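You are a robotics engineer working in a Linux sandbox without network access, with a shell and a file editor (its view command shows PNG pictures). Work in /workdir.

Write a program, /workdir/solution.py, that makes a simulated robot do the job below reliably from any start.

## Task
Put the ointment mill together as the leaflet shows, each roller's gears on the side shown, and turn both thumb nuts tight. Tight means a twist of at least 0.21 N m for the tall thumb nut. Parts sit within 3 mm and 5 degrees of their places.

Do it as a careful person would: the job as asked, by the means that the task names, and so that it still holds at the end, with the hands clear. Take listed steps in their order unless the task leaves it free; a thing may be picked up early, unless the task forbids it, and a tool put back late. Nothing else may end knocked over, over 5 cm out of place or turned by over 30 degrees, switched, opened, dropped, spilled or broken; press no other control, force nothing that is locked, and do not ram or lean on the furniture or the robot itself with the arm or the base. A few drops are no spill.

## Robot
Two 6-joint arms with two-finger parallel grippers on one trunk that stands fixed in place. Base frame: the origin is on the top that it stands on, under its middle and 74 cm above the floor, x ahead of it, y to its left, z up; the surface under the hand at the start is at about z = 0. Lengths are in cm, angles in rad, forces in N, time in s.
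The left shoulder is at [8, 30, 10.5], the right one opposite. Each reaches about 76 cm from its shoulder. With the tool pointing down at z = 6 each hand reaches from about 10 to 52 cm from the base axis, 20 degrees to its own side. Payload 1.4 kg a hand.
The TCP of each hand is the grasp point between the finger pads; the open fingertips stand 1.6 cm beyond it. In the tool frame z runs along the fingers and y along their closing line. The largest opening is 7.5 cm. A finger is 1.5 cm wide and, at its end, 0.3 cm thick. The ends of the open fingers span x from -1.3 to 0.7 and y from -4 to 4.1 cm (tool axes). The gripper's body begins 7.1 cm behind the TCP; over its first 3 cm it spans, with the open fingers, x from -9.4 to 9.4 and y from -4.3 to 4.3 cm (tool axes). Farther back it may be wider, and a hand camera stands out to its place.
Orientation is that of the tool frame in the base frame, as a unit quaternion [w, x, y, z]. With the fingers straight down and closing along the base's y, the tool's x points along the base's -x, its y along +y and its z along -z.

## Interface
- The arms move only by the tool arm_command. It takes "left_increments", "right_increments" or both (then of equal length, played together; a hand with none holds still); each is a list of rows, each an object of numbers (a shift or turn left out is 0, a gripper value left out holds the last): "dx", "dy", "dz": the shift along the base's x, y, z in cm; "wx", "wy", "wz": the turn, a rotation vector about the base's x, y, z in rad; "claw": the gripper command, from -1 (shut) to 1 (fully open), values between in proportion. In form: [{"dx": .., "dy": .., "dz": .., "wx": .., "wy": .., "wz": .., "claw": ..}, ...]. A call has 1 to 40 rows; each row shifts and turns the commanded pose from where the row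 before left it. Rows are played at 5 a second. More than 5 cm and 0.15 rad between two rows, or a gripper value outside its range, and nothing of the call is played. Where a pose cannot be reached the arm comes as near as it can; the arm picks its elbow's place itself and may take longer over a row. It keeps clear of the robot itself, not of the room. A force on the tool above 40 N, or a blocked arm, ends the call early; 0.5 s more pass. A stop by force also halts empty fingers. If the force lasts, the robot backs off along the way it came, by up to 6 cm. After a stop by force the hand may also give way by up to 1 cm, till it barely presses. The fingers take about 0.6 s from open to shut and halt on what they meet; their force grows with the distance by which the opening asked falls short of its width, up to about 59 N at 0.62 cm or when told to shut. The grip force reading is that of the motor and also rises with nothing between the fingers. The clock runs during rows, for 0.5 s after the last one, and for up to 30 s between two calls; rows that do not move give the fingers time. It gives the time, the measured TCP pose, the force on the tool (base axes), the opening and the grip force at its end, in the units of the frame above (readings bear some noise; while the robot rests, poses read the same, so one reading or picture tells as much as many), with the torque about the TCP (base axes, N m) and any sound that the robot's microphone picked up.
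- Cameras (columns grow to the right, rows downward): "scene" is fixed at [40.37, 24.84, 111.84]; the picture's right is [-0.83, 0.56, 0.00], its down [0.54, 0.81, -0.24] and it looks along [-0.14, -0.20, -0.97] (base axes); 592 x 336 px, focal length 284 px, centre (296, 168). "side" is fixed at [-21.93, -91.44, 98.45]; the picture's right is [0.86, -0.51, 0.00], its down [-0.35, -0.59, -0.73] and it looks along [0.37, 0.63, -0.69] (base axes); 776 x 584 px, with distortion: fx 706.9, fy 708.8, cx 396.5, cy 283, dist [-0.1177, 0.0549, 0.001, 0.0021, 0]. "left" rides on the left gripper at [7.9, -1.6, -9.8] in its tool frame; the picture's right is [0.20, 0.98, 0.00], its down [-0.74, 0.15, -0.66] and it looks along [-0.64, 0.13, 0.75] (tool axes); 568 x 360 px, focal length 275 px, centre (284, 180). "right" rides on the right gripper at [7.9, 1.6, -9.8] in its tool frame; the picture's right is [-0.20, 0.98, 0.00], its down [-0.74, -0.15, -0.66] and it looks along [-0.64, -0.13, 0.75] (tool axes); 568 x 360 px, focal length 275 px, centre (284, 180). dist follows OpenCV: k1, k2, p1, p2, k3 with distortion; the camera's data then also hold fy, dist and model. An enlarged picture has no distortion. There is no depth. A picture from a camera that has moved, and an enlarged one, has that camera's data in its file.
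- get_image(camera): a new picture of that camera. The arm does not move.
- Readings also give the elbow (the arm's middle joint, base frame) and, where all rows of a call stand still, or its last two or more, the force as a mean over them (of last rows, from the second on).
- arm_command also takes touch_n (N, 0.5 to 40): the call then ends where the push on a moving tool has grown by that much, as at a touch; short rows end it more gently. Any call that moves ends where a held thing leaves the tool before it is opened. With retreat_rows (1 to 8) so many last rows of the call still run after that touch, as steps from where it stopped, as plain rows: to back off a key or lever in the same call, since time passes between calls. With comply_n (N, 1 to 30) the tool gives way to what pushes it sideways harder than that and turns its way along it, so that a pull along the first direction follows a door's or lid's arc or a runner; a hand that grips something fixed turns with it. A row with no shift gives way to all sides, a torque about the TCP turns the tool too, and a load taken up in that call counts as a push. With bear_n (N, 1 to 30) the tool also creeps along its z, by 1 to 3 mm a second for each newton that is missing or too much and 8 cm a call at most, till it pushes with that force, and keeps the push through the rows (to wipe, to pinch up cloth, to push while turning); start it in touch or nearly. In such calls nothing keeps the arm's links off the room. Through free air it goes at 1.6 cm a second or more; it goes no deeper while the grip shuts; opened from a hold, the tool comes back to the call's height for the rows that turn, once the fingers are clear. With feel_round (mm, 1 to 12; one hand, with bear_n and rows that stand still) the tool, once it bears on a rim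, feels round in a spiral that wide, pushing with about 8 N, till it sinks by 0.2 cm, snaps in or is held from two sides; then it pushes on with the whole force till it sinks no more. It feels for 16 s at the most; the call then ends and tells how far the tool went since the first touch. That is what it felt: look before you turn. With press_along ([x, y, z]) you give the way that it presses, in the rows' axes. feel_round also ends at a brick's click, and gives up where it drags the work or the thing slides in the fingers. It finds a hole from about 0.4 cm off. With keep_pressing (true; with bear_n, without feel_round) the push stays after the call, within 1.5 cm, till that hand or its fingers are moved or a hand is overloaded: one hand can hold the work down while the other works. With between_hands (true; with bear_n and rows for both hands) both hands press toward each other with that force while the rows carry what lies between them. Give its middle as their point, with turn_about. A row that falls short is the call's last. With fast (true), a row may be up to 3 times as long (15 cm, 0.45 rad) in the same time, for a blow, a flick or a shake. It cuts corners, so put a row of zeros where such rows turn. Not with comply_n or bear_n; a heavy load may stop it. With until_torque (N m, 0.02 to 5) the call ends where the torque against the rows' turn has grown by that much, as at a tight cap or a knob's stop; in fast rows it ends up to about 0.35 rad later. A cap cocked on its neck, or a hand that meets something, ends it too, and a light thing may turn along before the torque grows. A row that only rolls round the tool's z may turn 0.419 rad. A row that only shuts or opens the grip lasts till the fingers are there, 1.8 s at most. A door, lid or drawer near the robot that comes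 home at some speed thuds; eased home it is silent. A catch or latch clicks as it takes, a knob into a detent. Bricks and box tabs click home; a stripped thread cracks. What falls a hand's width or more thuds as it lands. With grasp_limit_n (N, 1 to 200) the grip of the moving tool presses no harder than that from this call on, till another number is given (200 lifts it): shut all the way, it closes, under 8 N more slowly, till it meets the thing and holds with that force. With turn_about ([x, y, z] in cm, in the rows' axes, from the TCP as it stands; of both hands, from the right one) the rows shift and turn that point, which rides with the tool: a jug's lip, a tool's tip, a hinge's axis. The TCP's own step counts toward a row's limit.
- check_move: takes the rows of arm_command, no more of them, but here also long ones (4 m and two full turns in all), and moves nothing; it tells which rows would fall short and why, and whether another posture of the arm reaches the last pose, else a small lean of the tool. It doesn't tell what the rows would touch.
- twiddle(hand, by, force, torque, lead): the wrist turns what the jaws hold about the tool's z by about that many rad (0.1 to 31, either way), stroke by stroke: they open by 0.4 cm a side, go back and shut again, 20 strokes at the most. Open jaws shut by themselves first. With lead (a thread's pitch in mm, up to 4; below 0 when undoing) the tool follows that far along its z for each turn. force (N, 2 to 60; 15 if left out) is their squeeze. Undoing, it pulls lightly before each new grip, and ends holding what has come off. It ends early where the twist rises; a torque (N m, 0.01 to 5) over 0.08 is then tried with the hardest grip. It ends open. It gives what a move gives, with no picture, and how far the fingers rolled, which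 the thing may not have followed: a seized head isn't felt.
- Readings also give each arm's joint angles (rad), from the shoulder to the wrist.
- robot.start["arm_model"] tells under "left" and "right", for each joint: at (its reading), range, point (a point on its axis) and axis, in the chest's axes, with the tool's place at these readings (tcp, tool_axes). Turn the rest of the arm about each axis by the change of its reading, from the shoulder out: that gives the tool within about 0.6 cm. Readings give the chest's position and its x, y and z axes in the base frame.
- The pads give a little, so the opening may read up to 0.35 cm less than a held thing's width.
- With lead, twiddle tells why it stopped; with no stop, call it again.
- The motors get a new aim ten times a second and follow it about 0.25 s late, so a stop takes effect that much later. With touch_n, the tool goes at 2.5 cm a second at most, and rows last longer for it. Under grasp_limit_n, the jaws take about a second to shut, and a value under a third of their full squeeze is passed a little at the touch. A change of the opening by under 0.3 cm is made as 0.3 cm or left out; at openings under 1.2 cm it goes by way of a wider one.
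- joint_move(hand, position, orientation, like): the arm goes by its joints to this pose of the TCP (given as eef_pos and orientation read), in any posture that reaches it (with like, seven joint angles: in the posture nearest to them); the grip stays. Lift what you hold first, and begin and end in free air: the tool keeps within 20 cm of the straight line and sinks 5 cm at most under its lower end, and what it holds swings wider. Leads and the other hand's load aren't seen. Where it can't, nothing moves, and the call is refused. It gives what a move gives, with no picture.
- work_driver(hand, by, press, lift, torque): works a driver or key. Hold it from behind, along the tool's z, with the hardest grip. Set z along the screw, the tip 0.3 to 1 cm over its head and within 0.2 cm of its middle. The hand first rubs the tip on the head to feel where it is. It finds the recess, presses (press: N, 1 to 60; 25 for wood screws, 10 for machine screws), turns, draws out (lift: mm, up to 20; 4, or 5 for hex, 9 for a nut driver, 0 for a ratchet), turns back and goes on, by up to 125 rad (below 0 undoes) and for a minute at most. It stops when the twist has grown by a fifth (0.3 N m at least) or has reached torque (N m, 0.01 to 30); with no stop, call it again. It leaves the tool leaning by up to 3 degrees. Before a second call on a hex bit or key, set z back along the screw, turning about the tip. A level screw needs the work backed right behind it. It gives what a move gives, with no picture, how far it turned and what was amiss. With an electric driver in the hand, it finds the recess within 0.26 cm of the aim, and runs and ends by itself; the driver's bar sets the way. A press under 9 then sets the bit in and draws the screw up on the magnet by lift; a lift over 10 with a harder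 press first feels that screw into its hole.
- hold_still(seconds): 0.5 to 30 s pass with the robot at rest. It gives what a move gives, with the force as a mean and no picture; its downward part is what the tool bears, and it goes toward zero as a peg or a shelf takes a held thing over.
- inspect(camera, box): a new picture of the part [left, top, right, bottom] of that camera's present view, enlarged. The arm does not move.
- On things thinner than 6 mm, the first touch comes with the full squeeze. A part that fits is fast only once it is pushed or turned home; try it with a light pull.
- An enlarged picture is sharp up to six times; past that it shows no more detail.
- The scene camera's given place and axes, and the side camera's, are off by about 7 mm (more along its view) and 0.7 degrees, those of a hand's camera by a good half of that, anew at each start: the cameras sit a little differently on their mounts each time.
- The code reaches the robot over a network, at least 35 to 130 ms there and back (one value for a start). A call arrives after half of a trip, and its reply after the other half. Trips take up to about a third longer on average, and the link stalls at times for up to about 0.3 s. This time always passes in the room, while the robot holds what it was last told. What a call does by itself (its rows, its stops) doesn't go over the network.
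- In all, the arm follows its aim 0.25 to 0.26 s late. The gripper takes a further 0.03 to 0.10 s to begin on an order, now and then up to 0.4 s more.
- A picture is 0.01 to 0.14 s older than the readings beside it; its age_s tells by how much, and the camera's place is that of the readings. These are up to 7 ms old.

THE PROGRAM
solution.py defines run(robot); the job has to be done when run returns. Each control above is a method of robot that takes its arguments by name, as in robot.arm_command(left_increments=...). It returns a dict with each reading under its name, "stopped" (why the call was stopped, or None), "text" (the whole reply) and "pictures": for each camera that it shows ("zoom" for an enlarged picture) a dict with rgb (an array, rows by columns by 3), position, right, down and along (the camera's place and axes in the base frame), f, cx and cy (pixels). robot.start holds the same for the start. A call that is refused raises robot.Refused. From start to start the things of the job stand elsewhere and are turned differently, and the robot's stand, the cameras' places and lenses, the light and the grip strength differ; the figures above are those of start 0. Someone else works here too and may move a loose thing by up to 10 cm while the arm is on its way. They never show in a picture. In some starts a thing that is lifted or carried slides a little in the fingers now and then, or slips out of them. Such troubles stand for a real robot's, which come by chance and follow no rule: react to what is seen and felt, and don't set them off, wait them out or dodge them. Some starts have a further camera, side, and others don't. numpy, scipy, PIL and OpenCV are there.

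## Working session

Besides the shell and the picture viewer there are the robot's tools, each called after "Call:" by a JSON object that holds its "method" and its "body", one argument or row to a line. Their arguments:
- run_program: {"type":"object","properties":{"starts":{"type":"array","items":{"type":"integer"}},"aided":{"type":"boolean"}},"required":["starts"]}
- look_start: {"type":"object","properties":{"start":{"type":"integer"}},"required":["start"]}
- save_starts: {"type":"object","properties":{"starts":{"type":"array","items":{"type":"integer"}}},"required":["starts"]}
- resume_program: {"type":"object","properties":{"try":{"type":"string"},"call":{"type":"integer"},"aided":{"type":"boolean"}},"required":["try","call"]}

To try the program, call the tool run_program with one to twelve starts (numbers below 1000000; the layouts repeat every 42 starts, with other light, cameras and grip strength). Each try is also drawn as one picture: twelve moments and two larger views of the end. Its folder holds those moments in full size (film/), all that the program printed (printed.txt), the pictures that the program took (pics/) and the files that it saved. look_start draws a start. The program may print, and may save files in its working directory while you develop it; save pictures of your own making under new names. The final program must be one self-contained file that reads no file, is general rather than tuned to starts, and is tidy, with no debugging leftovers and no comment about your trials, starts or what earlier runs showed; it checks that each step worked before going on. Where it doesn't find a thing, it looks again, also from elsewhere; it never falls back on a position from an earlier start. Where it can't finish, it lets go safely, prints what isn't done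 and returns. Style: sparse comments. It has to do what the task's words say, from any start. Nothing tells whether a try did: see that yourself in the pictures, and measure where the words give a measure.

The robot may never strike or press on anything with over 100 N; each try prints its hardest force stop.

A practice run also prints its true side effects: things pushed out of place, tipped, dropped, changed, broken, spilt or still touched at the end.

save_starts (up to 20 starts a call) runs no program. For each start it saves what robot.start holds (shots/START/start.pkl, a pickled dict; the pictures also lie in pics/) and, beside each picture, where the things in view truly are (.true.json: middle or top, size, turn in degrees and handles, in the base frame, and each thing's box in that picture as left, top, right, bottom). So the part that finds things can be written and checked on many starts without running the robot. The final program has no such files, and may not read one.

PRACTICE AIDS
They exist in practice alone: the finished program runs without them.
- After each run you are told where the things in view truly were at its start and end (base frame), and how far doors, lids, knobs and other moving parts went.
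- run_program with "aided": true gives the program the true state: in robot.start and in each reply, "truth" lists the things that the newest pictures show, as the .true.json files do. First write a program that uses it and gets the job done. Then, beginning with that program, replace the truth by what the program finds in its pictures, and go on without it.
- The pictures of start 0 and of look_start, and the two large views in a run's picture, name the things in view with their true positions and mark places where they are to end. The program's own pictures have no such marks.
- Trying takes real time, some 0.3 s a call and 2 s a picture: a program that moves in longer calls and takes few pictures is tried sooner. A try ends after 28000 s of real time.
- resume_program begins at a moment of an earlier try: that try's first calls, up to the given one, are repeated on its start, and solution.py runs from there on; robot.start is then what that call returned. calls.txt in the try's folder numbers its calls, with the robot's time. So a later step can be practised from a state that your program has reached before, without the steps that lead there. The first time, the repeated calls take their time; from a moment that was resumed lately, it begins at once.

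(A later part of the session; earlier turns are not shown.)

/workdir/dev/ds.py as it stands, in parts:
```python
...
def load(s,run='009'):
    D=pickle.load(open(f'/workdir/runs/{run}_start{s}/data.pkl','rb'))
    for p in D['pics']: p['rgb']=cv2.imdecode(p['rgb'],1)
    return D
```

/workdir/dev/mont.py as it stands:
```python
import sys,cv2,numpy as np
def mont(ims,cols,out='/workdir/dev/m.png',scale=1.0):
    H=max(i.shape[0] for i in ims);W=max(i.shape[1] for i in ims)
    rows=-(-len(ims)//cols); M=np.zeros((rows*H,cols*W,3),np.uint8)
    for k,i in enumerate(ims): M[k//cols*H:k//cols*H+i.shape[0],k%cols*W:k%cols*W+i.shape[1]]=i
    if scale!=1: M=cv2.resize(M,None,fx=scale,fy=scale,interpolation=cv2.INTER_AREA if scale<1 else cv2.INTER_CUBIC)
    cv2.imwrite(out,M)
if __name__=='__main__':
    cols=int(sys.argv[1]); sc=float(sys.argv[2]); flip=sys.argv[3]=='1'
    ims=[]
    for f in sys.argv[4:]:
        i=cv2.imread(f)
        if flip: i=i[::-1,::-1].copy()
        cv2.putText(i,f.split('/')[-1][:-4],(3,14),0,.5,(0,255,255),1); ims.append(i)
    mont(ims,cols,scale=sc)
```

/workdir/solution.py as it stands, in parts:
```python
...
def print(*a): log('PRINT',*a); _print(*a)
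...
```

Call:
{"method": "run_program", "body": {
  "starts": [342,341,344,345,347,348,349,350,351,352,353,354],
  "aided": true
}}

```text
start 342: the program ran to its end; ended at 1666 s after 952 calls; force stops 0; side effects: none; picture: runs/041_start342/film.png
truly, at the start (base frame, cm): drip pan middle [23.1, -22.1, 0.9], turned -77.0 degrees; outlet chute middle [50.6, -30.8, 3.3], turned 112.0 degrees; feed hopper middle [15.7, -43.7, 1.9], turned 92.0 degrees; bearing bar middle [63.6, -31.2, 1.8], turned -47.0 degrees; bearing bar middle [41.2, -43.8, 1.8], turned 166.0 degrees; red geared roller middle [38.4, 23.3, 3.9], turned -1.0 degrees; yellow geared roller middle [37.6, 30.8, 3.9], turned -1.0 degrees; green geared roller middle [37.3, 15.8, 3.9], turned -1.0 degrees; tall thumb nut middle [50.2, 10.0, 1.5], turned 74.0 degrees; tall thumb nut middle [21.6, 23.5, 1.5], turned 58.0 degrees; roller draining rack middle [37.5, 25.7, 2.3], turned -1.0 degrees; leaflet middle [65.7, 5.1, 13.3], turned -90.0 degrees; ointment mill frame middle [30.4, -5.0, 7.2], turned -90.0 degrees; cream base tub middle [69.9, 55.0, 7.0], turned -78.0 degrees
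truly, at the end (base frame, cm): drip pan middle [32.8, -5.2, 3.9], turned 90.0 degrees; outlet chute middle [23.5, -5.0, 6.3], turned -90.0 degrees; feed hopper middle [35.1, -5.0, 12.6], turned -90.0 degrees; bearing bar middle [32.8, -11.3, 10.9], turned -90.0 degrees; bearing bar middle [32.9, 1.3, 10.9], turned -90.0 degrees; red geared roller middle [37.0, -5.8, 8.5], turned -90.0 degrees; yellow geared roller middle [32.9, -4.9, 8.5], turned -90.0 degrees; green geared roller middle [28.7, -5.0, 8.5], turned -90.0 degrees; tall thumb nut middle [35.0, 1.2, 14.6], turned 28.0 degrees; tall thumb nut middle [35.0, -11.3, 14.6], turned 53.0 degrees

start 341: the program ran to its end; ended at 1682 s after 944 calls; force stops 0; side effects: none; picture: runs/041_start341/film.png
truly, at the start (base frame, cm): drip pan middle [21.1, -15.1, 0.9], turned 175.0 degrees; outlet chute middle [62.1, -26.2, 3.3], turned -64.0 degrees; feed hopper middle [23.3, -36.0, 1.9], turned 73.0 degrees; bearing bar middle [41.6, -22.1, 1.8], turned 93.0 degrees; bearing bar middle [37.9, -33.5, 1.8], turned -4.0 degrees; red geared roller middle [37.9, 30.3, 3.9], turned -15.0 degrees; yellow geared roller middle [39.0, 37.8, 3.9], turned -15.0 degrees; green geared roller middle [35.0, 23.4, 3.9], turned -15.0 degrees; tall thumb nut middle [17.2, 20.2, 1.5], turned -165.0 degrees; tall thumb nut middle [51.5, 38.4, 1.5], turned -18.0 degrees; roller draining rack middle [37.6, 32.9, 2.3], turned -15.0 degrees; ointment mill frame middle [30.4, 5.0, 7.2], turned -90.0 degrees; leaflet middle [64.9, 8.5, 13.3], turned -87.0 degrees; batch label box middle [69.9, -53.0, 2.5], turned -102.0 degrees
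truly, at the end (base frame, cm): drip pan middle [32.6, 4.8, 3.9], turned -90.0 degrees; outlet chute middle [23.6, 5.0, 6.3], turned -90.0 degrees; feed hopper middle [34.9, 5.0, 12.6], turned 90.0 degrees; bearing bar middle [32.9, -1.3, 10.9], turned -90.0 degrees; bearing bar middle [33.0, 11.3, 10.9], turned -90.0 degrees; red geared roller middle [37.2, 4.0, 8.5], turned -90.0 degrees; yellow geared roller middle [32.9, 5.0, 8.5], turned -90.0 degrees; green geared roller middle [28.6, 4.9, 8.5], turned -90.0 degrees; tall thumb nut middle [35.0, -1.3, 14.6], turned -125.0 degrees; tall thumb nut middle [35.0, 11.2, 14.6], turned -83.0 degrees

start 344: the program ran to its end; ended at 1659 s after 952 calls; force stops 0; side effects: none; picture: runs/041_start344/film.png
truly, at the start (base frame, cm): drip pan middle [14.5, -8.0, 0.9], turned -75.0 degrees; outlet chute middle [47.2, -10.7, 3.3], turned -75.0 degrees; feed hopper middle [24.9, -30.3, 1.9], turned 46.0 degrees; bearing bar middle [58.5, -34.8, 1.8], turned -129.0 degrees; bearing bar middle [40.2, -27.3, 1.8], turned -128.0 degrees; red geared roller middle [34.2, 33.7, 3.9], turned -1.0 degrees; yellow geared roller middle [33.3, 41.2, 3.9], turned -1.0 degrees; green geared roller middle [33.2, 26.2, 3.9], turned -1.0 degrees; tall thumb nut middle [58.8, 40.3, 1.5], turned 29.0 degrees; tall thumb nut middle [45.0, 48.2, 1.5], turned 179.0 degrees; roller draining rack middle [33.3, 36.2, 2.3], turned -1.0 degrees; batch label box middle [69.9, -48.0, 2.5], turned -102.0 degrees; ointment mill frame middle [30.4, 10.0, 7.2], turned -90.0 degrees
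truly, at the end (base frame, cm): drip pan middle [32.8, 9.8, 3.9], turned -90.0 degrees; outlet chute middle [23.6, 10.0, 6.3], turned -90.0 degrees; feed hopper middle [35.1, 10.0, 12.6], turned 90.0 degrees; bearing bar middle [32.9, 16.3, 10.9], turned -90.0 degrees; bearing bar middle [33.0, 3.8, 10.9], turned -90.0 degrees; red geared roller middle [37.1, 9.2, 8.5], turned -90.0 degrees; yellow geared roller middle [32.8, 10.0, 8.5], turned -90.0 degrees; green geared roller middle [28.7, 9.9, 8.5], turned -90.0 degrees; tall thumb nut middle [35.0, 16.2, 14.6], turned -48.0 degrees; tall thumb nut middle [35.0, 3.7, 14.6], turned 78.0 degrees

start 345: the program ran to its end; ended at 1969 s after 1094 calls; force stops 0; side effects: none; picture: runs/041_start345/film.png
truly, at the start (base frame, cm): drip pan middle [34.4, -23.0, 0.9], turned -7.0 degrees; outlet chute middle [46.4, -30.1, 3.3], turned 98.0 degrees; feed hopper middle [28.7, -47.5, 1.9], turned 75.0 degrees; bearing bar middle [21.4, -33.9, 1.8], turned -6.0 degrees; bearing bar middle [52.5, -46.1, 1.8], turned 164.0 degrees; red geared roller middle [38.5, 16.0, 3.9], turned -7.0 degrees; yellow geared roller middle [38.5, 23.6, 3.9], turned -7.0 degrees; green geared roller middle [36.6, 8.7, 3.9], turned -7.0 degrees; tall thumb nut middle [25.3, 47.6, 1.5], turned -85.0 degrees; tall thumb nut middle [52.9, 19.7, 1.5], turned 122.0 degrees; roller draining rack middle [37.9, 18.5, 2.3], turned -7.0 degrees; ointment mill frame middle [30.4, -5.0, 7.2], turned -90.0 degrees; leaflet middle [63.8, -10.1, 13.3], turned -87.0 degrees; cream base tub middle [69.9, 55.0, 7.0], turned -78.0 degrees
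truly, at the end (base frame, cm): drip pan middle [32.7, -5.2, 3.9], turned 89.0 degrees; outlet chute middle [23.5, -4.9, 6.3], turned -90.0 degrees; feed hopper middle [35.0, -5.0, 12.6], turned -90.0 degrees; bearing bar middle [32.9, -11.3, 10.9], turned -90.0 degrees; bearing bar middle [32.9, 1.3, 10.9], turned -90.0 degrees; red geared roller middle [37.1, -5.8, 8.5], turned -90.0 degrees; yellow geared roller middle [32.8, -4.9, 8.5], turned -90.0 degrees; green geared roller middle [28.7, -5.1, 8.5], turned -90.0 degrees; tall thumb nut middle [35.0, 1.2, 14.6], turned 170.0 degrees; tall thumb nut middle [35.0, -11.3, 14.6], turned 43.0 degrees

start 347: the program ran to its end; ended at 521 s after 306 calls; force stops 0; side effects: none; picture: runs/041_start347/film.png
truly, at the start (base frame, cm): drip pan middle [20.2, -35.4, 0.9], turned -21.0 degrees; outlet chute middle [42.6, -37.9, 3.3], turned -83.0 degrees; feed hopper middle [12.3, -51.9, 1.9], turned -29.0 degrees; bearing bar middle [36.4, -64.3, 1.8], turned -53.0 degrees; bearing bar middle [57.0, -56.1, 1.8], turned -128.0 degrees; red geared roller middle [36.3, 15.7, 3.9], turned 7.0 degrees; yellow geared roller middle [34.4, 23.0, 3.9], turned 7.0 degrees; green geared roller middle [36.3, 8.1, 3.9], turned 7.0 degrees; tall thumb nut middle [58.6, 5.3, 1.5], turned -118.0 degrees; tall thumb nut middle [11.9, 2.6, 1.5], turned -2.0 degrees; roller draining rack middle [35.1, 18.0, 2.3], turned 7.0 degrees; ointment mill frame middle [30.4, -15.0, 7.2], turned -90.0 degrees; leaflet middle [62.9, -21.3, 13.3], turned -95.0 degrees; cream base tub middle [69.9, 45.0, 7.0], turned -78.0 degrees
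truly, at the end (base frame, cm): drip pan middle [32.7, -14.9, 3.9], turned 91.0 degrees; outlet chute middle [42.6, -37.9, 3.3], turned -83.0 degrees; feed hopper middle [12.3, -51.9, 1.9], turned -29.0 degrees; bearing bar middle [36.4, -64.3, 1.8], turned -53.0 degrees; bearing bar middle [57.0, -56.1, 1.8], turned -128.0 degrees; red geared roller middle [37.1, -16.0, 8.5], turned -90.0 degrees; yellow geared roller middle [32.8, -14.9, 8.5], turned -90.0 degrees; green geared roller middle [28.7, -15.1, 8.5], turned -90.0 degrees; tall thumb nut middle [58.6, 5.3, 1.5], turned -118.0 degrees; tall thumb nut middle [11.9, 2.6, 1.5], turned -2.0 degrees; ointment mill frame middle [30.4, -15.0, 7.2], turned -90.0 degrees; roller draining rack middle [35.1, 18.0, 2.3], turned 7.0 degrees; leaflet middle [62.9, -21.3, 13.3], turned -95.0 degrees
he left arm stopped: row 2 (row 2: the arm would meet the other arm; short by 1.2 cm and 0.017 rad)

start 348: the program ran to its end; ended at 1646 s after 900 calls; force stops 0; side effects: none; picture: runs/041_start348/film.png
truly, at the start (base frame, cm): drip pan middle [17.5, -12.4, 0.9], turned -169.0 degrees; outlet chute middle [40.9, -14.1, 3.3], turned 157.0 degrees; feed hopper middle [37.5, -33.9, 1.9], turned -125.0 degrees; bearing bar middle [46.8, -40.5, 1.8], turned -1.0 degrees; bearing bar middle [54.1, -18.1, 1.8], turned 180.0 degrees; red geared roller middle [34.7, 35.2, 3.9], turned -8.0 degrees; yellow geared roller middle [34.9, 42.7, 3.9], turned -8.0 degrees; green geared roller middle [32.7, 27.9, 3.9], turned -8.0 degrees; tall thumb nut middle [29.9, 20.8, 1.5], turned -86.0 degrees; tall thumb nut middle [45.4, 14.5, 1.5], turned 134.0 degrees; roller draining rack middle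 [34.1, 37.7, 2.3], turned -8.0 degrees; ointment mill frame middle [30.4, 5.0, 7.2], turned -90.0 degrees; leaflet middle [66.3, 5.0, 13.3], turned -90.0 degrees; batch label box middle [69.9, -53.0, 2.5], turned -102.0 degrees
truly, at the end (base frame, cm): drip pan middle [32.6, 4.8, 3.9], turned -90.0 degrees; outlet chute middle [23.6, 4.9, 6.3], turned -90.0 degrees; feed hopper middle [35.0, 4.9, 12.6], turned -90.0 degrees; bearing bar middle [32.9, 11.3, 10.9], turned -90.0 degrees; bearing bar middle [32.9, -1.3, 10.9], turned -90.0 degrees; red geared roller middle [37.0, 4.2, 8.5], turned -90.0 degrees; yellow geared roller middle [32.9, 5.1, 8.5], turned -90.0 degrees; green geared roller middle [28.8, 5.0, 8.5], turned -90.0 degrees; tall thumb nut middle [35.0, -1.2, 14.6], turned -69.0 degrees; tall thumb nut middle [35.0, 11.3, 14.6], turned 93.0 degrees

start 349: the program ran to its end; ended at 1649 s after 921 calls; force stops 0; side effects: none; picture: runs/041_start349/film.png
truly, at the start (base frame, cm): drip pan middle [38.5, -10.4, 0.9], turned 25.0 degrees; outlet chute middle [42.1, 23.7, 3.3], turned 79.0 degrees; feed hopper middle [21.5, -8.2, 1.9], turned -54.0 degrees; bearing bar middle [54.9, -21.5, 1.8], turned 99.0 degrees; bearing bar middle [23.7, -28.8, 1.8], turned 54.0 degrees; red geared roller middle [26.6, 30.9, 3.9], turned 3.0 degrees; yellow geared roller middle [25.4, 38.4, 3.9], turned 3.0 degrees; green geared roller middle [26.1, 23.4, 3.9], turned 3.0 degrees; tall thumb nut middle [24.9, 51.4, 1.5], turned 163.0 degrees; tall thumb nut middle [39.2, 51.0, 1.5], turned -61.0 degrees; roller draining rack middle [25.6, 33.3, 2.3], turned 3.0 degrees; ointment mill frame middle [25.4, 10.0, 7.2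], turned -90.0 degrees; leaflet middle [61.0, 7.4, 13.3], turned -90.0 degrees; batch label box middle [64.9, -48.0, 2.5], turned -102.0 degrees
truly, at the end (base frame, cm): drip pan middle [27.8, 9.8, 3.9], turned 90.0 degrees; outlet chute middle [18.6, 9.9, 6.3], turned -90.0 degrees; feed hopper middle [29.9, 10.0, 12.6], turned -90.0 degrees; bearing bar middle [27.8, 16.3, 10.9], turned -90.0 degrees; bearing bar middle [27.8, 3.7, 10.9], turned -90.0 degrees; red geared roller middle [32.1, 9.2, 8.5], turned -90.0 degrees; yellow geared roller middle [27.9, 10.0, 8.5], turned -90.0 degrees; green geared roller middle [23.7, 10.0, 8.5], turned -90.0 degrees; tall thumb nut middle [30.0, 3.7, 14.6], turned 47.0 degrees; tall thumb nut middle [30.0, 16.2, 14.6], turned -175.0 degrees; roller draining rack middle [25.6, 33.4, 2.3], turned 3.0 degrees

start 350: the program ran to its end; ended at 1687 s after 963 calls; force stops 0; side effects: none; picture: runs/041_start350/film.png
truly, at the start (base frame, cm): drip pan middle [18.1, -18.1, 0.9], turned -147.0 degrees; outlet chute middle [48.7, -0.5, 3.3], turned 96.0 degrees; feed hopper middle [28.5, -37.5, 1.9], turned 120.0 degrees; bearing bar middle [39.7, -36.8, 1.8], turned 179.0 degrees; bearing bar middle [34.6, -13.2, 1.8], turned -174.0 degrees; red geared roller middle [44.7, 29.5, 3.9], turned -11.0 degrees; yellow geared roller middle [45.2, 37.1, 3.9], turned -11.0 degrees; green geared roller middle [42.5, 22.3, 3.9], turned -11.0 degrees; tall thumb nut middle [14.9, 23.3, 1.5], turned 98.0 degrees; tall thumb nut middle [16.5, 18.3, 1.5], turned 126.0 degrees; roller draining rack middle [44.3, 32.1, 2.3], turned -11.0 degrees; ointment mill frame middle [30.4, 5.0, 7.2],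 turned -90.0 degrees; leaflet middle [66.9, 3.6, 13.3], turned -91.0 degrees; batch label box middle [69.9, -53.0, 2.5], turned -102.0 degrees
truly, at the end (base frame, cm): drip pan middle [32.7, 5.0, 3.9], turned -90.0 degrees; outlet chute middle [23.5, 5.0, 6.3], turned -90.0 degrees; feed hopper middle [35.1, 5.1, 12.6], turned -90.0 degrees; bearing bar middle [33.0, 11.3, 10.9], turned -90.0 degrees; bearing bar middle [33.0, -1.3, 10.9], turned -89.0 degrees; red geared roller middle [37.0, 4.1, 8.5], turned -90.0 degrees; yellow geared roller middle [32.9, 5.0, 8.5], turned -90.0 degrees; green geared roller middle [28.7, 5.0, 8.5], turned -90.0 degrees; tall thumb nut middle [35.0, 11.3, 14.6], turned 64.0 degrees; tall thumb nut middle [35.0, -1.2, 14.6], turned 11.0 degrees

start 351: the program ran to its end; ended at 1743 s after 975 calls; force stops 0; side effects: none; picture: runs/041_start351/film.png
truly, at the start (base frame, cm): drip pan middle [34.4, -35.0, 0.9], turned 118.0 degrees; outlet chute middle [50.1, -29.7, 3.3], turned 81.0 degrees; feed hopper middle [10.5, -48.6, 1.9], turned -162.0 degrees; bearing bar middle [40.2, -50.0, 1.8], turned 126.0 degrees; bearing bar middle [62.2, -44.1, 1.8], turned 60.0 degrees; red geared roller middle [28.5, 10.6, 3.9], turned -22.0 degrees; yellow geared roller middle [30.4, 17.9, 3.9], turned -22.0 degrees; green geared roller middle [24.9, 3.9, 3.9], turned -22.0 degrees; tall thumb nut middle [45.2, 22.5, 1.5], turned -8.0 degrees; tall thumb nut middle [47.1, 29.0, 1.5], turned 40.0 degrees; roller draining rack middle [28.5, 13.2, 2.3], turned -22.0 degrees; cream base tub middle [69.9, 45.0, 7.0], turned -78.0 degrees; ointment mill frame middle [30.4, -15.0, 7.2], turned -90.0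 degrees
truly, at the end (base frame, cm): drip pan middle [32.6, -15.1, 3.9], turned -90.0 degrees; outlet chute middle [23.5, -15.1, 6.3], turned -90.0 degrees; feed hopper middle [34.9, -14.9, 12.6], turned -90.0 degrees; bearing bar middle [32.9, -21.2, 10.9], turned -89.0 degrees; bearing bar middle [32.9, -8.8, 10.9], turned -90.0 degrees; red geared roller middle [37.2, -15.9, 8.5], turned -90.0 degrees; yellow geared roller middle [32.9, -15.1, 8.5], turned -90.0 degrees; green geared roller middle [28.7, -15.0, 8.5], turned -90.0 degrees; tall thumb nut middle [35.0, -8.8, 14.6], turned -97.0 degrees; tall thumb nut middle [35.0, -21.3, 14.6], turned -70.0 degrees

start 352: the program ran to its end; ended at 1714 s after 977 calls; force stops 0; side effects: none; picture: runs/041_start352/film.png
truly, at the start (base frame, cm): drip pan middle [13.1, 2.5, 0.9], turned 180.0 degrees; outlet chute middle [40.7, -6.4, 3.3], turned -34.0 degrees; feed hopper middle [23.0, -12.4, 1.9], turned 84.0 degrees; bearing bar middle [34.9, -33.3, 1.8], turned -98.0 degrees; bearing bar middle [56.1, -21.9, 1.8], turned -31.0 degrees; red geared roller middle [34.3, 48.1, 3.9], turned -22.0 degrees; yellow geared roller middle [36.3, 55.4, 3.9], turned -22.0 degrees; green geared roller middle [30.7, 41.4, 3.9], turned -22.0 degrees; tall thumb nut middle [47.2, 14.6, 1.5], turned -120.0 degrees; tall thumb nut middle [46.7, 25.1, 1.5], turned 77.0 degrees; roller draining rack middle [34.4, 50.7, 2.3], turned -22.0 degrees; batch label box middle [69.9, -43.0, 2.5], turned -102.0 degrees; ointment mill frame middle [30.4, 15.0, 7.2], turned -90.0 degrees
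truly, at the end (base frame, cm): drip pan middle [32.6, 15.0, 3.9], turned -91.0 degrees; outlet chute middle [23.6, 14.9, 6.3], turned -90.0 degrees; feed hopper middle [35.1, 15.0, 12.6], turned 90.0 degrees; bearing bar middle [32.9, 8.8, 10.9], turned -90.0 degrees; bearing bar middle [32.9, 21.3, 10.9], turned -90.0 degrees; red geared roller middle [37.1, 14.2, 8.5], turned -90.0 degrees; yellow geared roller middle [32.9, 15.0, 8.5], turned -90.0 degrees; green geared roller middle [28.7, 15.1, 8.5], turned -90.0 degrees; tall thumb nut middle [35.0, 21.2, 14.6], turned -83.0 degrees; tall thumb nut middle [35.0, 8.7, 14.6], turned 21.0 degrees; roller draining rack middle [34.4, 50.7, 2.3], turned -22.0 degrees

start 353: the program ran to its end; ended at 1757 s after 1008 calls; force stops 0; side effects: none; picture: runs/041_start353/film.png
truly, at the start (base frame, cm): drip pan middle [45.1, -33.3, 0.9], turned 146.0 degrees; outlet chute middle [44.0, -61.6, 3.3], turned 139.0 degrees; feed hopper middle [17.8, -58.9, 1.9], turned -8.0 degrees; bearing bar middle [16.0, -46.1, 1.8], turned -79.0 degrees; bearing bar middle [30.0, -47.8, 1.8], turned 164.0 degrees; red geared roller middle [34.2, 15.6, 3.9], turned 6.0 degrees; yellow geared roller middle [32.6, 23.0, 3.9], turned 6.0 degrees; green geared roller middle [34.0, 8.1, 3.9], turned 6.0 degrees; tall thumb nut middle [51.3, -12.5, 1.5], turned 178.0 degrees; tall thumb nut middle [44.9, -5.2, 1.5], turned -149.0 degrees; roller draining rack middle [33.0, 18.0, 2.3], turned 6.0 degrees; ointment mill frame middle [30.4, -15.0, 7.2], turned -90.0 degrees; leaflet middle [66.3, -15.0, 13.3], turned -90.0 degrees; cream base tub middle [69.9, 45.0, 7.0], turned -78.0 degrees
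truly, at the end (base frame, cm): drip pan middle [32.6, -15.0, 3.9], turned -90.0 degrees; outlet chute middle [23.6, -15.0, 6.3], turned -90.0 degrees; feed hopper middle [35.1, -15.0, 12.6], turned 90.0 degrees; bearing bar middle [32.9, -8.7, 10.9], turned -90.0 degrees; bearing bar middle [32.9, -21.2, 10.9], turned -90.0 degrees; red geared roller middle [37.1, -16.0, 8.5], turned -90.0 degrees; yellow geared roller middle [32.9, -14.9, 8.5], turned -90.0 degrees; green geared roller middle [28.7, -15.1, 8.5], turned -90.0 degrees; tall thumb nut middle [35.0, -8.7, 14.6], turned 117.0 degrees; tall thumb nut middle [35.0, -21.2, 14.6], turned -13.0 degrees

start 354: the program ran to its end; ended at 1613 s after 933 calls; force stops 0; side effects: none; picture: runs/041_start354/film.png
truly, at the start (base frame, cm): drip pan middle [23.6, -14.5, 0.9], turned -173.0 degrees; outlet chute middle [41.5, -17.2, 3.3], turned -91.0 degrees; feed hopper middle [20.7, -34.0, 1.9], turned 94.0 degrees; bearing bar middle [42.5, -37.4, 1.8], turned -90.0 degrees; bearing bar middle [52.4, -8.8, 1.8], turned -167.0 degrees; red geared roller middle [34.9, 28.8, 3.9], turned -20.0 degrees; yellow geared roller middle [36.6, 36.1, 3.9], turned -20.0 degrees; green geared roller middle [31.5, 22.0, 3.9], turned -20.0 degrees; tall thumb nut middle [30.4, 52.3, 1.5], turned -72.0 degrees; tall thumb nut middle [54.1, 45.3, 1.5], turned 91.0 degrees; roller draining rack middle [34.9, 31.4, 2.3], turned -20.0 degrees; ointment mill frame middle [30.4, 5.0, 7.2], turned -90.0 degrees; leaflet middle [66.3, 5.0, 13.3], turned -90.0 degrees; batch label box middle [69.9, -53.0, 2.5], turned -102.0 degrees
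truly, at the end (base frame, cm): drip pan middle [32.7, 4.8, 3.9], turned -91.0 degrees; outlet chute middle [23.6, 4.9, 6.3], turned -90.0 degrees; feed hopper middle [34.9, 4.9, 12.6], turned -90.0 degrees; bearing bar middle [33.0, -1.3, 10.9], turned -90.0 degrees; bearing bar middle [32.9, 11.2, 10.9], turned -89.0 degrees; red geared roller middle [37.2, 4.2, 8.5], turned -90.0 degrees; yellow geared roller middle [33.0, 5.0, 8.5], turned -90.0 degrees; green geared roller middle [28.7, 5.0, 8.5], turned -90.0 degrees; tall thumb nut middle [35.0, -1.3, 14.6], turned 159.0 degrees; tall thumb nut middle [35.0, 11.2, 14.6], turned 21.0 degrees
```

```bash
cd /workdir && cat src/*.py > solution.py; W=60 ./tr 41 | cut -c1-300; echo; W=200 ./lg 41 347 "CHECKPOINT 4" "fit v|grips" | sed -n 1,16p; python - <<'E'
import pickle,numpy as np
np.set_printoptions(precision=2,suppress=True,linewidth=200)
W=pickle.load(open(f'/workdir/runs/041_start347/wr.pkl','rb'))
for w in W[-14:-6]: print(w['t'],w['arm'],w['who'],w['before'],w['aims'][-1],w['after'])
print([w['after'] for w in W if w['arm']=='right'][-1])
E
```

```text
341: 1571 STOPPED stopped in row 10 (left hand): the held thing l;1572 the left arm stopped: stopped in row 10 (left hand): th;
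342: 1524 STOPPED stopped in row 20 (right hand): the held thing ;1525 the right arm stopped: stopped in row 20 (right hand): ;
344: 1181 STOPPED stopped in row 22 (left hand): the held thing l;1182 the left arm stopped: stopped in row 22 (left hand): th;
345: 169 no hand can bring the drip pan from where it lies;535 the green roller is not where it was seen;
347: 206 STOPPED stopped in row 6 (right hand): the held thing le;206 the right arm stopped: stopped in row 6 (right hand): th;496 KEY left hand out of reach, approached as far as the arm;496 the left arm stopped: row 8 (row 8: the arm would meet t;498 KEY left hand out of reach, approached as far a
348: 
349: 
350: 
351: 1599 STOPPED stopped in row 16 (right hand): the held thing ;1600 the right arm stopped: stopped in row 16 (right hand): ;
352: 1535 STOPPED stopped in row 14 (left hand): the held thing l;1536 the left arm stopped: stopped in row 14 (left hand): th;1574 STOPPED stopped in row 14 (left hand): the held thing l;1575 the left arm stopped: stopped in row 14 (left hand): th;
353: 1105 the thumb nut is not where it was seen;1175 the thumb nut sits wrongly in the fingers;1186 the thumb nut has slid too far in the fingers;
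354: 

473.6 left pulse [-1.37  0.7   1.02  0.99  0.71 -0.4 ] [-1.37  0.67  1.    0.96  0.78 -0.41] [-1.37  0.7   1.02  0.98  0.72 -0.4 ]
477.0 left dip [-1.37  0.7   1.02  0.98  0.72 -0.4 ] [-1.37  0.7   1.    0.96  0.78 -0.41] [-1.37  0.73  1.02  0.98  0.72 -0.4 ]
487.0 left jiggle [-1.37  0.72  1.02  0.98  0.72 -0.4 ] [-1.36  0.72  1.01  0.97  0.75 -0.41] [-1.36  0.74  1.02  0.98  0.71 -0.4 ]
490.7 left follow [-1.37  0.74  1.02  0.98  0.71 -0.4 ] [-1.36  0.68  1.14  0.83  0.76 -0.41] [-1.37  0.72  1.14  0.86  0.71 -0.4 ]
496.4 left follow [-1.37  0.72  1.14  0.85  0.74 -0.4 ] [-1.44  0.69  1.05  1.04  0.77 -0.3 ] [-1.44  0.7   1.07  1.02  0.76 -0.31]
499.3 left follow [-1.43  0.7   1.06  1.02  0.76 -0.31] [-1.48  0.69  0.98  1.15  0.77 -0.25] [-1.44  0.7   1.06  1.03  0.76 -0.31]
502.1 left follow [-1.44  0.7   1.06  1.03  0.76 -0.31] [-1.48  0.69  0.97  1.16  0.77 -0.25] [-1.44  0.7   1.06  1.04  0.76 -0.31]
504.8 left follow [-1.44  0.7   1.06  1.04  0.76 -0.31] [-1.48  0.69  0.97  1.16  0.77 -0.25] [-1.44  0.7   1.06  1.05  0.76 -0.31]
[-2.   -0.2   1.5   1.4  -0.   -0.01]
```

```bash
cd /workdir && ls runs/041_start347/film | tail -3; python dev/mont.py 2 0.8 0 $(ls runs/041_start347/film/* | tail -2)
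```

```text
09_352s.png
10_449s.png
11_521s.png
```

View /workdir/dev/m.png

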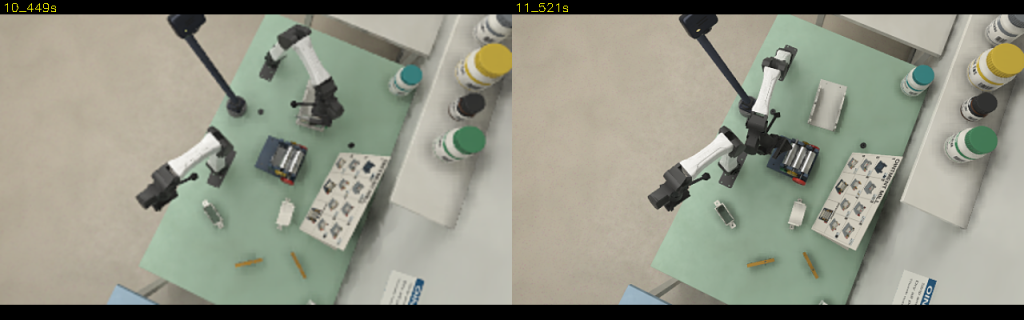

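```bash
cd /workdir && W=420 ./lg 41 345 "calib" "fit v|follow" | sed -n 1,22p | cut -c1-230; echo; W=200 ./lg 41 353 "CHECKPOINT 8" "grips|follow" | ./fl | sed -n 1,40p | cut -c1-125
```

```text
167#72 calib [0. 11. -6. -15. 22. 59.] [-0.44 0.17 0.24 -1.43 -0.5 3.25]
167#72 calib [9. 8. -3. -24. -58. -37.] [-0.08 0.01 -0.3 -3.68 0.28 2.24]
167#72 frame[0.9 -0.3]-0 leaflet[0.9 -0.3]-1 rack[0.9 -0.2]-0 red g[0.9 -0.2]-0 yellow[1. -0.3]-0 green[0.9 -0.2]-0 drip pan[0.8 -0.7]-0 chute[0.8 -0.6]-0 hopper[0.7 -0.7]-1 bearing bar[0.8 -0.8]0 bearing bar[0.6 -0.5]0 thumb nut[
169#73 CHECKPOINT 0 cpu 13
169#73 grips left []
169#73 grips right [5 6 7 9 10 11 12 13 20 21 22 23]
169#73 grips left [9 26 59 76]
169#73 grips right [4 19 50 65]
169#73 TROUBLE no hand can bring the drip pan from where it lies
194#85 FRAMEFIT [0.01 0. 0. -0. -0. -0. ] 0.7413289372269755
194#85 FRAMEFIT [0.01 0.09 -0. -0. 0. 0. ] 0.7434190170268786
194#85 identify v16 4s missing [] frame[0.9 -0.3]-0 leaflet[0.9 -0.3]-1 rack[0.9 -0.2]-0 red g[0.9 -0.2]-0 yellow[1. -0.3]-0 green[0.9 -0.2]-0 drip pan[0.8 -0.7]-0 chute[0.8 -0.6]-0 hopper[0.7 -0.7]-1 bearing bar[0.8 -0.8]0 bearin
194#85 grips left []
194#85 grips right [5 6 7 9 10 11 12 13 20 21 22 23]
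194#85 grips left [9 26 59 76]
194#85 grips right [4 19 50 65]
194#85 MOVE drip pan right grip [0. 5.1 2.2] [-0. 0. -1.] from [35.2 -23.7 0. ] tilt 0 to [11.1 -54.5 0. ] 1.0 put_down
204#86 claw (np.float64(2.83),) 2.89 [0.01 -0.01 0. ]
215#89 claw (np.float64(2.83),) 2.89 [0. 0. 0.]
224#97 trim {} [0.06 -0.02 0.06] -> [0.06 -0.02 0.06] 0
226#98 claw (0,) 0.24 [-0.01 -0.01 0.01]
229#101 load [4.01 -18.14 4.27] TRUE [4.2 -18. 5.2] yaw -7 tilt 1 mine-true [-0.2 -0.2 -0. ] y-97 F 0

1095 CHECKPOINT 8 cpu 110
1095 MOVE thumb nut right grip [-0.3 0. 3.3] [0.34 0. -0.94] from [46.6 -4.9 -0. ] tilt 0 to [36.6 -20.9 13.7] 1.0 fit_in
1097 claw (5.17,) 5.17 [0. 0. 0.]
1104 claw (np.float64(6.35),) 6.36 [-0.01 -0.01 0. ]
1105 fit v132 thumb nut q48 n61 p1 [6.72 -4.55 1.11] [-1 0 -2]
1105 TROUBLE the thumb nut is not where it was seen
1111 claw (7.86,) 7.45 [0. 0. 0.]
1123 FRAMEFIT [0.37 -0.14 0. 0. -0. -0.01] 0.6644846140397592
1123 FRAMEFIT [0.01 0.01 -0. 0. -0. 0. ] 0.7826988239916904
1123 identify v133 2s missing [] frame[1.6 0.3]0 leaflet[2.5 0.1]-1 rack[1.9 0.2]-1 drip pan[-10.9 18.6]34 red g[4.5 -31.2]-6
1123 MOVE thumb nut right grip [0.6 0. 3.1] [-0.64 0. -0.77] from [47. 5.6 1.4] tilt 90 to [23.3 -1.3 0. ] 1.0 put_down
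1129 claw (np.float64(5.15),) 5.17 [-0. 0.01 0. ]
1141 claw (np.float64(5.15),) 5.17 [0. 0. -0.01]
1142 fit v134 thumb nut q49 n61 p80 [0.17 0.62 0.23] [-1 0 -63]
1142 MOVE thumb nut right grip [-0.8 0. 3. ] [0.77 -0. -0.64] from [47.7 5.7 0.9] tilt 69 to [36.6 -20.9 13.7] 1.0 fit_in
1148 claw (5.17,) 5.17 [0. 0. 0.]
1157 claw (np.float64(5.75),) 5.75 [-0.02 0.01 0. ]
1158 fit v135 thumb nut q70 n77 p85 [-0.28 -0.39 -0.09] [2 0 161]
1165 fit v136 thumb nut q70 n77 p92 [0.04 -0.06 -0. ] [1 0 0]
1169 fit v137 thumb nut q86 n79 p98 [0.01 -0.02 0.14] [4 0 7]
1169 trim {} [-0.03 0.02 0.03] -> [-0.03 0.02 0.03] 0
1171 claw (0,) 2.82 [0. 0. 0.]
1175 fit v138 thumb nut q34 n62 p59 [0.02 -0. 0. ] [-2 -1 -2]
1175 load [14.54 19.83 5.16] TRUE [15. 18.6 5.4] yaw -54 tilt 69 
1175 TROUBLE the thumb nut sits wrongly in the fingers
1186 fit v139 thumb nut q40 n63 p58 [-0. 0.01 0.01] [1 5 0]
1186 load [-4.43 14.88 4.16] TRUE [-4.6 14.9 5.7] yaw 15 tilt 17 
1186 TROUBLE the thumb nut has slid too far in the fingers
1199 fit v140 thumb nut q31 n52 p72 [0.01 0.01 0. ] [2 -1 -1]
1199 load [1.3 -13.68 5.65] TRUE [1.4 -15.1 6.6] yaw -89 tilt 61 
1204 claw (np.float64(5.15),) 5.1 [-0.01 -0.01 -0. ]
1208 fit v141 thumb nut q58 n50 p79 [-0.31 -1.03 -0.01] [1 0 -68]
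1216 FRAMEFIT [0.38 -0.14 0. 0. -0. -0.01] 0.6537405604856285
1216 FRAMEFIT [0.01 0.01 -0. 0. -0. 0. ] 0.780162348988438
1216 identify v142 2s missing [] frame[1.6 0.3]0 leaflet[2.5 0.1]-1 rack[1.9 0.2]-1 drip pan[-10.9 18.6]34 red g[4.5 -31.2]-6
1235 FRAMEFIT [0.05 -0.01 -0. 0. -0. -0.01] 0.6541952646404217
1235 FRAMEFIT [0.01 0.01 -0. 0. -0. 0. ] 0.7802803984925504
1235 identify v143 2s missing [] frame[1.6 0.3]0 leaflet[2.5 0.1]-1 rack[1.9 0.2]-1 drip pan[-10.9 18.6]34 red g[4.5 -31.2]-6
1244 FRAMEFIT [0.05 -0.01 -0. 0. -0. -0.01] 0.6604907680822117
1244 FRAMEFIT [0.01 0.01 -0. 0. -0. 0. ] 0.7809086513238965
```

```bash
cd /workdir; ls; ls runs | tail -15; cat src/e_arm.py
```

```text
__pycache__
dev
fl
hs
lg
mk.sh
pics
runs
shots
sm
solution.py
src
start0
tr
039_start342
039_start343
040_start342
041_start341
041_start342
041_start344
041_start345
041_start347
041_start348
041_start349
041_start350
041_start351
041_start352
041_start353
041_start354
# ---------------------------------------------------------------- arms

LOW = np.array([-2.4, -1.2, 0.5, -1.5, -1.3, -2.03])
HIGH = np.array([2.4, 1.9, 2.9, 1.5, 1.3, 2.03])
STANCES = np.array([(2.0, -0.2, 1.5, 1.4, 0, 0), (0.1, -0.65, 1.8, 1.4, 0, 0), (1.1, -0.65, 1.8, 1.4, 0, 0),
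                    (0.0, 0.5, 0.7, 1.4, 0, 0), (0.8, 0.55, 0.7, 1.4, 0, 0), (1.8, 0.55, 0.7, 1.4, 0, 0)])
WRIST_TO_TOOL = ry(PI) @ shift(4.4, 0, 16.63)
FRICTION = np.array([0.010, 0.0175, 0.018, 0.021, 0.016, 0.016])
SHOULDER, ELBOW, STEERING = np.eye(6)[1], np.eye(6)[2], [0, 3, 4, 5]
STIFFNESS = np.array([8000, 8000, 8000, 1000, 1000, 1000])
LEAST_STEP = np.array([0.003, 0.007, 0.010, 0.005, 0.006, 0.004])
STEP_SCATTER = np.array([0.002, 0.004, 0.006, 0.003, 0.002, 0.002])
SWING = np.array([0.009, 0, 0, 0.028, 0.015, 0.03])
FULL_OPENING = 7.5
LINKS = [Model([box((-3.5, 3.5), (-4.5, 4.5), (-3, 30))]), Model([box((-3.5, 28), (-4.5, 4.5), (-3, 9.5))]),
         Model([box((-4, 4), (-4, 4), (-10.5, 3.5))])]


class Arm:
    """One arm. Its true joint angles q are those read plus offsets that are found by looking."""

    def __init__(self, robot, name, side):
        self.robot, self.name, self.side = robot, name, side
        self.correction = np.eye(4)
        self.offset = np.zeros(6)
        self.stiction = {way: np.full(6, 0.005) for way in BOTH}
        self.barred = np.empty((0, 6))
        self.load = self.hold = None
        self.note(robot.start)
        self.aim = self.read
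        self.mount = inv(self.tool) @ camera_pose(robot.start["pictures"][name])

    @property
    def base(self):
        return self.correction @ shift(6, 30 * self.side, 10.5)

    def links(self, q):
        q = np.asarray(q, float)
        shoulder = self.base @ rz(q[..., 0]) @ shift(2) @ ry(q[..., 1])
        elbow = shoulder @ shift(z=26.4) @ ry(q[..., 2] - PI / 2)
        forearm = elbow @ shift(24.5, 0, 6) @ ry(q[..., 3] - PI / 2)
        return shoulder, elbow, forearm, forearm @ shift(z=-7.4) @ rx(q[..., 4]) @ rz(q[..., 5]) @ WRIST_TO_TOOL

    def fk(self, q):
        return self.links(q)[3]

    def ik(self, T):
        W = inv(self.base) @ T @ inv(WRIST_TO_TOOL)
        swing = np.arctan2(W[..., 1, 3], W[..., 0, 3])
        W = rz(-swing) @ W
        pitch = np.arctan2(W[..., 0, 2], W[..., 2, 2])
        r, z = W[..., 0, 3] - 2 + 7.4 * np.sin(pitch), W[..., 2, 3] + 7.4 * np.cos(pitch)
        upper, fore = 26.4, np.hypot(24.5, 6)
        bend = np.arccos(np.clip((r * r + z * z - upper ** 2 - fore ** 2) / (2 * upper * fore), -1, 1))
        lean = np.arctan2(r, z) - np.arctan2(fore * np.sin(bend), upper + fore * np.cos(bend))
        bend = bend + np.arctan2(6, 24.5)
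        return np.stack([swing, lean, bend, pitch + PI - lean - bend, -np.arcsin(np.clip(W[..., 1, 2], -1, 1)),
                         np.arctan2(W[..., 1, 0], W[..., 1, 1])], -1)

    def reach(self, T):
        """Joint angles for tool poses, leaned outward about the finger ends as far as the joints need."""
        for _ in range(8):
            q = self.ik(T)
            excess = np.maximum((q - self.offset - HIGH)[..., 3], (LOW + self.offset - q)[..., 2]) + 0.01
            hinge = shift(*np.moveaxis(apply(T, (0, 0, TIP)), -1, 0)) @ rz(q[..., 0])
            T = hinge @ ry(-0.4 * np.clip(excess, 0, 0.3)) @ inv(hinge) @ T
        return q

    def reserve(self, q):
        """How far these angles are from the joints' ends."""
        return np.minimum(q - self.offset - LOW, HIGH + self.offset - q).min(-1)

    def allowed(self, q):
        """Whether these angles are well away from those at which the robot has held the arm back."""
        return norm(q[..., None, :] - self.barred, axis=-1).min(-1, initial=1) > 0.3

    @property
    def q(self):
        return self.read + self.offset

    @property
    def tool(self):
        return self.fk(self.q)

    def friction(self, q):
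        """How far each motor's aim has to lead for the joint to move."""
        return FRICTION + 0.0176 * SHOULDER * np.maximum(np.sin(q[..., 1:2]), -0.6)

    def sag(self, q):
        """What the motors' aim needs on top of these angles to bear the weight."""
        own = np.array([0, -0.004, -0.003, 0, 0, 0])
        if not self.load:
            return own
        heights = apply(self.fk(q[..., None, :] + 1e-4 * np.eye(7, 6)) @ self.hold, self.load.model.middle)[..., 2]
        return own + self.load.kind.weight * (heights[..., :6] - heights[..., 6:]) / 1e-4 / STIFFNESS

    @property
    def hand(self):
        return hand_model(self.side, round(max(self.opening, 0) * 5) / 5)

    def body(self, q):
        return list(zip(LINKS + [self.hand[0]], self.links(q)))

    def stance(self, i=0):
        return STANCES[i] * (self.side, 1, 1, 1, 1, 1) + self.offset

    def note(self, reply):
        w, x, y, z = reply[self.name + "_orientation"]
        self.read = self.ik(self.correction @ pose(Rotation.from_quat([x, y, z, w]).as_matrix(), reply[self.name + "_eef_pos"]))
        self.opening = reply[self.name + "_gripper_width"]
        self.moment = reply[self.name + "_moment"]

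    def command(self, rows, **options):
        """Gives the reason if the rows were cut short; the motors' aim is then set anew."""
        reply = self.robot.arm_command(**{self.name + "_increments": rows}, **options)
        self.note(reply)
        stopped = reply["stopped"] or next((why for key, why in reply.items() if "out of reach" in key), None)
        if "robot's body" in str(stopped):
            self.barred = np.vstack([self.barred, self.q])
        if stopped:
            self.aim = self.read
            self.renew_aim()
        return stopped

    def play(self, aims, **options):
        """Drives the motors through these aims, a row for each where the step allows."""
        rows = []
        for aim in np.clip(aims, LOW - 0.025, HIGH + 0.025):
            for n in itertools.count(2):
                T = inv(self.correction) @ self.fk(np.linspace(self.aim, aim, n))
                moves, turns = np.diff(T[:, :3, 3], axis=0), rotvec(T[1:] @ inv(T[:-1]))
                if norm(moves, axis=1).max() < 4.9 and norm(turns, axis=1).max() < 0.147:
                    break
            rows += [dict(zip(("dx", "dy", "dz", "wx", "wy", "wz"), row)) for row in np.c_[moves, turns].tolist()]
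            self.aim = aim
        for first in range(0, len(rows), 40):
            stopped = self.command(rows[first:first + 40], **options)
            if stopped:
                raise Trouble(f"the {self.name} arm stopped: {stopped}")

    def jump(self, q):
        """Goes there by the robot's own joint move, after which the motors' aim is known exactly."""
        T = inv(self.correction) @ self.fk(q - self.offset)
        x, y, z, w = Rotation.from_matrix(T[:3, :3]).as_quat()
        self.note(self.robot.joint_move(hand=self.name, position=T[:3, 3].tolist(), orientation=[w, x, y, z]))
        self.aim = q - self.offset

    def renew_aim(self):
        """Undoes the drift that rows of increments leave in the motors' aim."""
        with contextlib.suppress(self.robot.Refused):
            self.jump(self.aim + self.offset)

    def follow(self, path, **options):
        """Follows joint angles, with each motor's aim leading by its friction."""
        path = np.vstack([self.q, path])
        lead = self.friction(path[1:]) * np.clip(np.diff(path, axis=0) / 0.001, -1, 1)
        path = path - self.offset + self.sag(path)
        self.play([path[0] + 0.7 * lead[0], *(path[1:] + lead), path[-1] + lead[-1], path[-1]], **options)

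    def line(self, goal, step=0.8):
        """Moves the tool straight to the goal."""
        d = gap(self.tool, goal)
        n = int(max(norm(d[:3]), 20 * norm(d[3:])) / step) + 1
        path = self.reach(np.array([self.tool @ nudge(d * (i + 1) / n) for i in range(n)]))
        if self.reserve(path).min() < -0.03:
            raise Trouble(f"the {self.name} arm does not reach there")
        self.follow(path)

    def pulse(self, step):
        """Makes the joints slip by a small step, and learns how hard each sticks."""
        before, way = self.read, np.sign(step)
        centre = before + self.sag(self.q) + step
        lead = way * (self.friction(self.q) + np.where(way > 0, self.stiction[1], self.stiction[-1]))
        self.play([centre + lead, centre + lead, centre])
        short = np.clip((step - self.read + before) * way, -0.008, 0.008)
        for s in BOTH:
            self.stiction[s] = np.clip(self.stiction[s] + 0.6 * short * (way == s), -0.008, 0.022)

    def miss(self, goal, points, tolerance, coast):
        """How far these points of the tool are from the goal, in tolerances, and how each joint changes that.

        With coast, the goal lies lower and is to be reached later by the shoulder alone."""
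        T = self.fk(self.q + 1e-4 * np.eye(7, 6))
        rows = np.c_[((apply(T, points) - apply(goal, points)) / tolerance).reshape(7, -1), gap(goal, T)[:, 3:] / 0.04]
        off, J = rows[6], (rows[:6] - rows[6]).T / 1e-4
        heights = np.arange(len(points)) * 3 + 2
        return [x - coast * np.multiply.outer(J[:, 1], x[heights].sum(0) / J[heights, 1].sum()) for x in (off, J)]

    def trim(self, goal, points, tolerance, coast=False, tries=8):
        """Pulses joints till the points are within the tolerance, along the base's axes. Gives the count of pulses."""
        joints = STEERING if coast else range(6)
        for attempt in range(tries + 1):
            off, J = self.miss(goal, points, tolerance, coast)
            if abs(off).max() < 1 + 0.6 * attempt / tries or attempt == tries:
                return attempt
            options = []
            for used in (list(c) for n in range(1, 7) for c in itertools.combinations(joints, n)):
                step, d = np.zeros(6), np.linalg.lstsq(J[:, used], -off, rcond=None)[0]
                step[used] = np.sign(d) * np.clip(abs(d), LEAST_STEP[used], 0.06)
                options.append((norm(off + J @ step) ** 2 + norm(J[:, used] * STEP_SCATTER[used]) ** 2, step))
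            self.pulse(min(options, key=lambda option: option[0])[1])

    def steer(self, goal, points):
        """The step of base and wrist that puts these points over the goal."""
        off, J = self.miss(goal, points, 0.15, True)
        return np.linalg.lstsq(J[:, STEERING], -off, rcond=None)[0].clip(-0.04, 0.04) @ np.eye(6)[STEERING]

    def lowering(self, depth):
        return SHOULDER * depth / (norm(self.tool[:2, 3] - self.base[:2, 3]) - 2)

    def dip(self, depth):
        """Lowers the tool by the shoulder alone, while friction holds the other joints."""
        step = self.lowering(depth)
        lead = (self.friction(self.q) + 0.7 * self.stiction[1 if depth > 0 else -1].clip(0)) * np.sign(step)
        self.play(self.read + self.sag(self.q) + [*np.linspace(lead, step + lead, 4), step + lead, step])

    def jiggle(self, step, press, size):
        """Bears down by the shoulder while base and wrist take a step and swing about it, swelling and dying away."""
        rows, press = np.arange(36)[:, None], press * (SHOULDER + 0.45 * ELBOW)
        waves = np.sin(2 * PI * rows / (5.0, 3.3, 1, 5.6, 6.3, 4.4) + rng.uniform(0, 2 * PI, 6))
        swing = (FRICTION * (SWING > 0) + size * SWING * np.sin(PI * rows / 35)) * waves + 0.4 * press * SHOULDER * (waves - 1)
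        down = self.friction(self.q) * SHOULDER + press
        self.play(self.read + step + self.sag(self.q) + [*(swing + down), down, down, press])

    def claw(self, opening):
        self.command([{"claw": float(np.clip(2 * opening / FULL_OPENING - 1, -1, 1))}, {"dx": 0.0}], grasp_limit_n=200)

    def holds(self, kind, grip):
        return max(0.1, kind.width(grip) - 0.5) < self.opening < kind.width(grip) + 0.4

    @property
    def loaded(self):
        return self.load and self.holds(self.load.kind, inv(self.hold))

    def rest(self):
        self.note(self.robot.hold_still(seconds=0.5))
```

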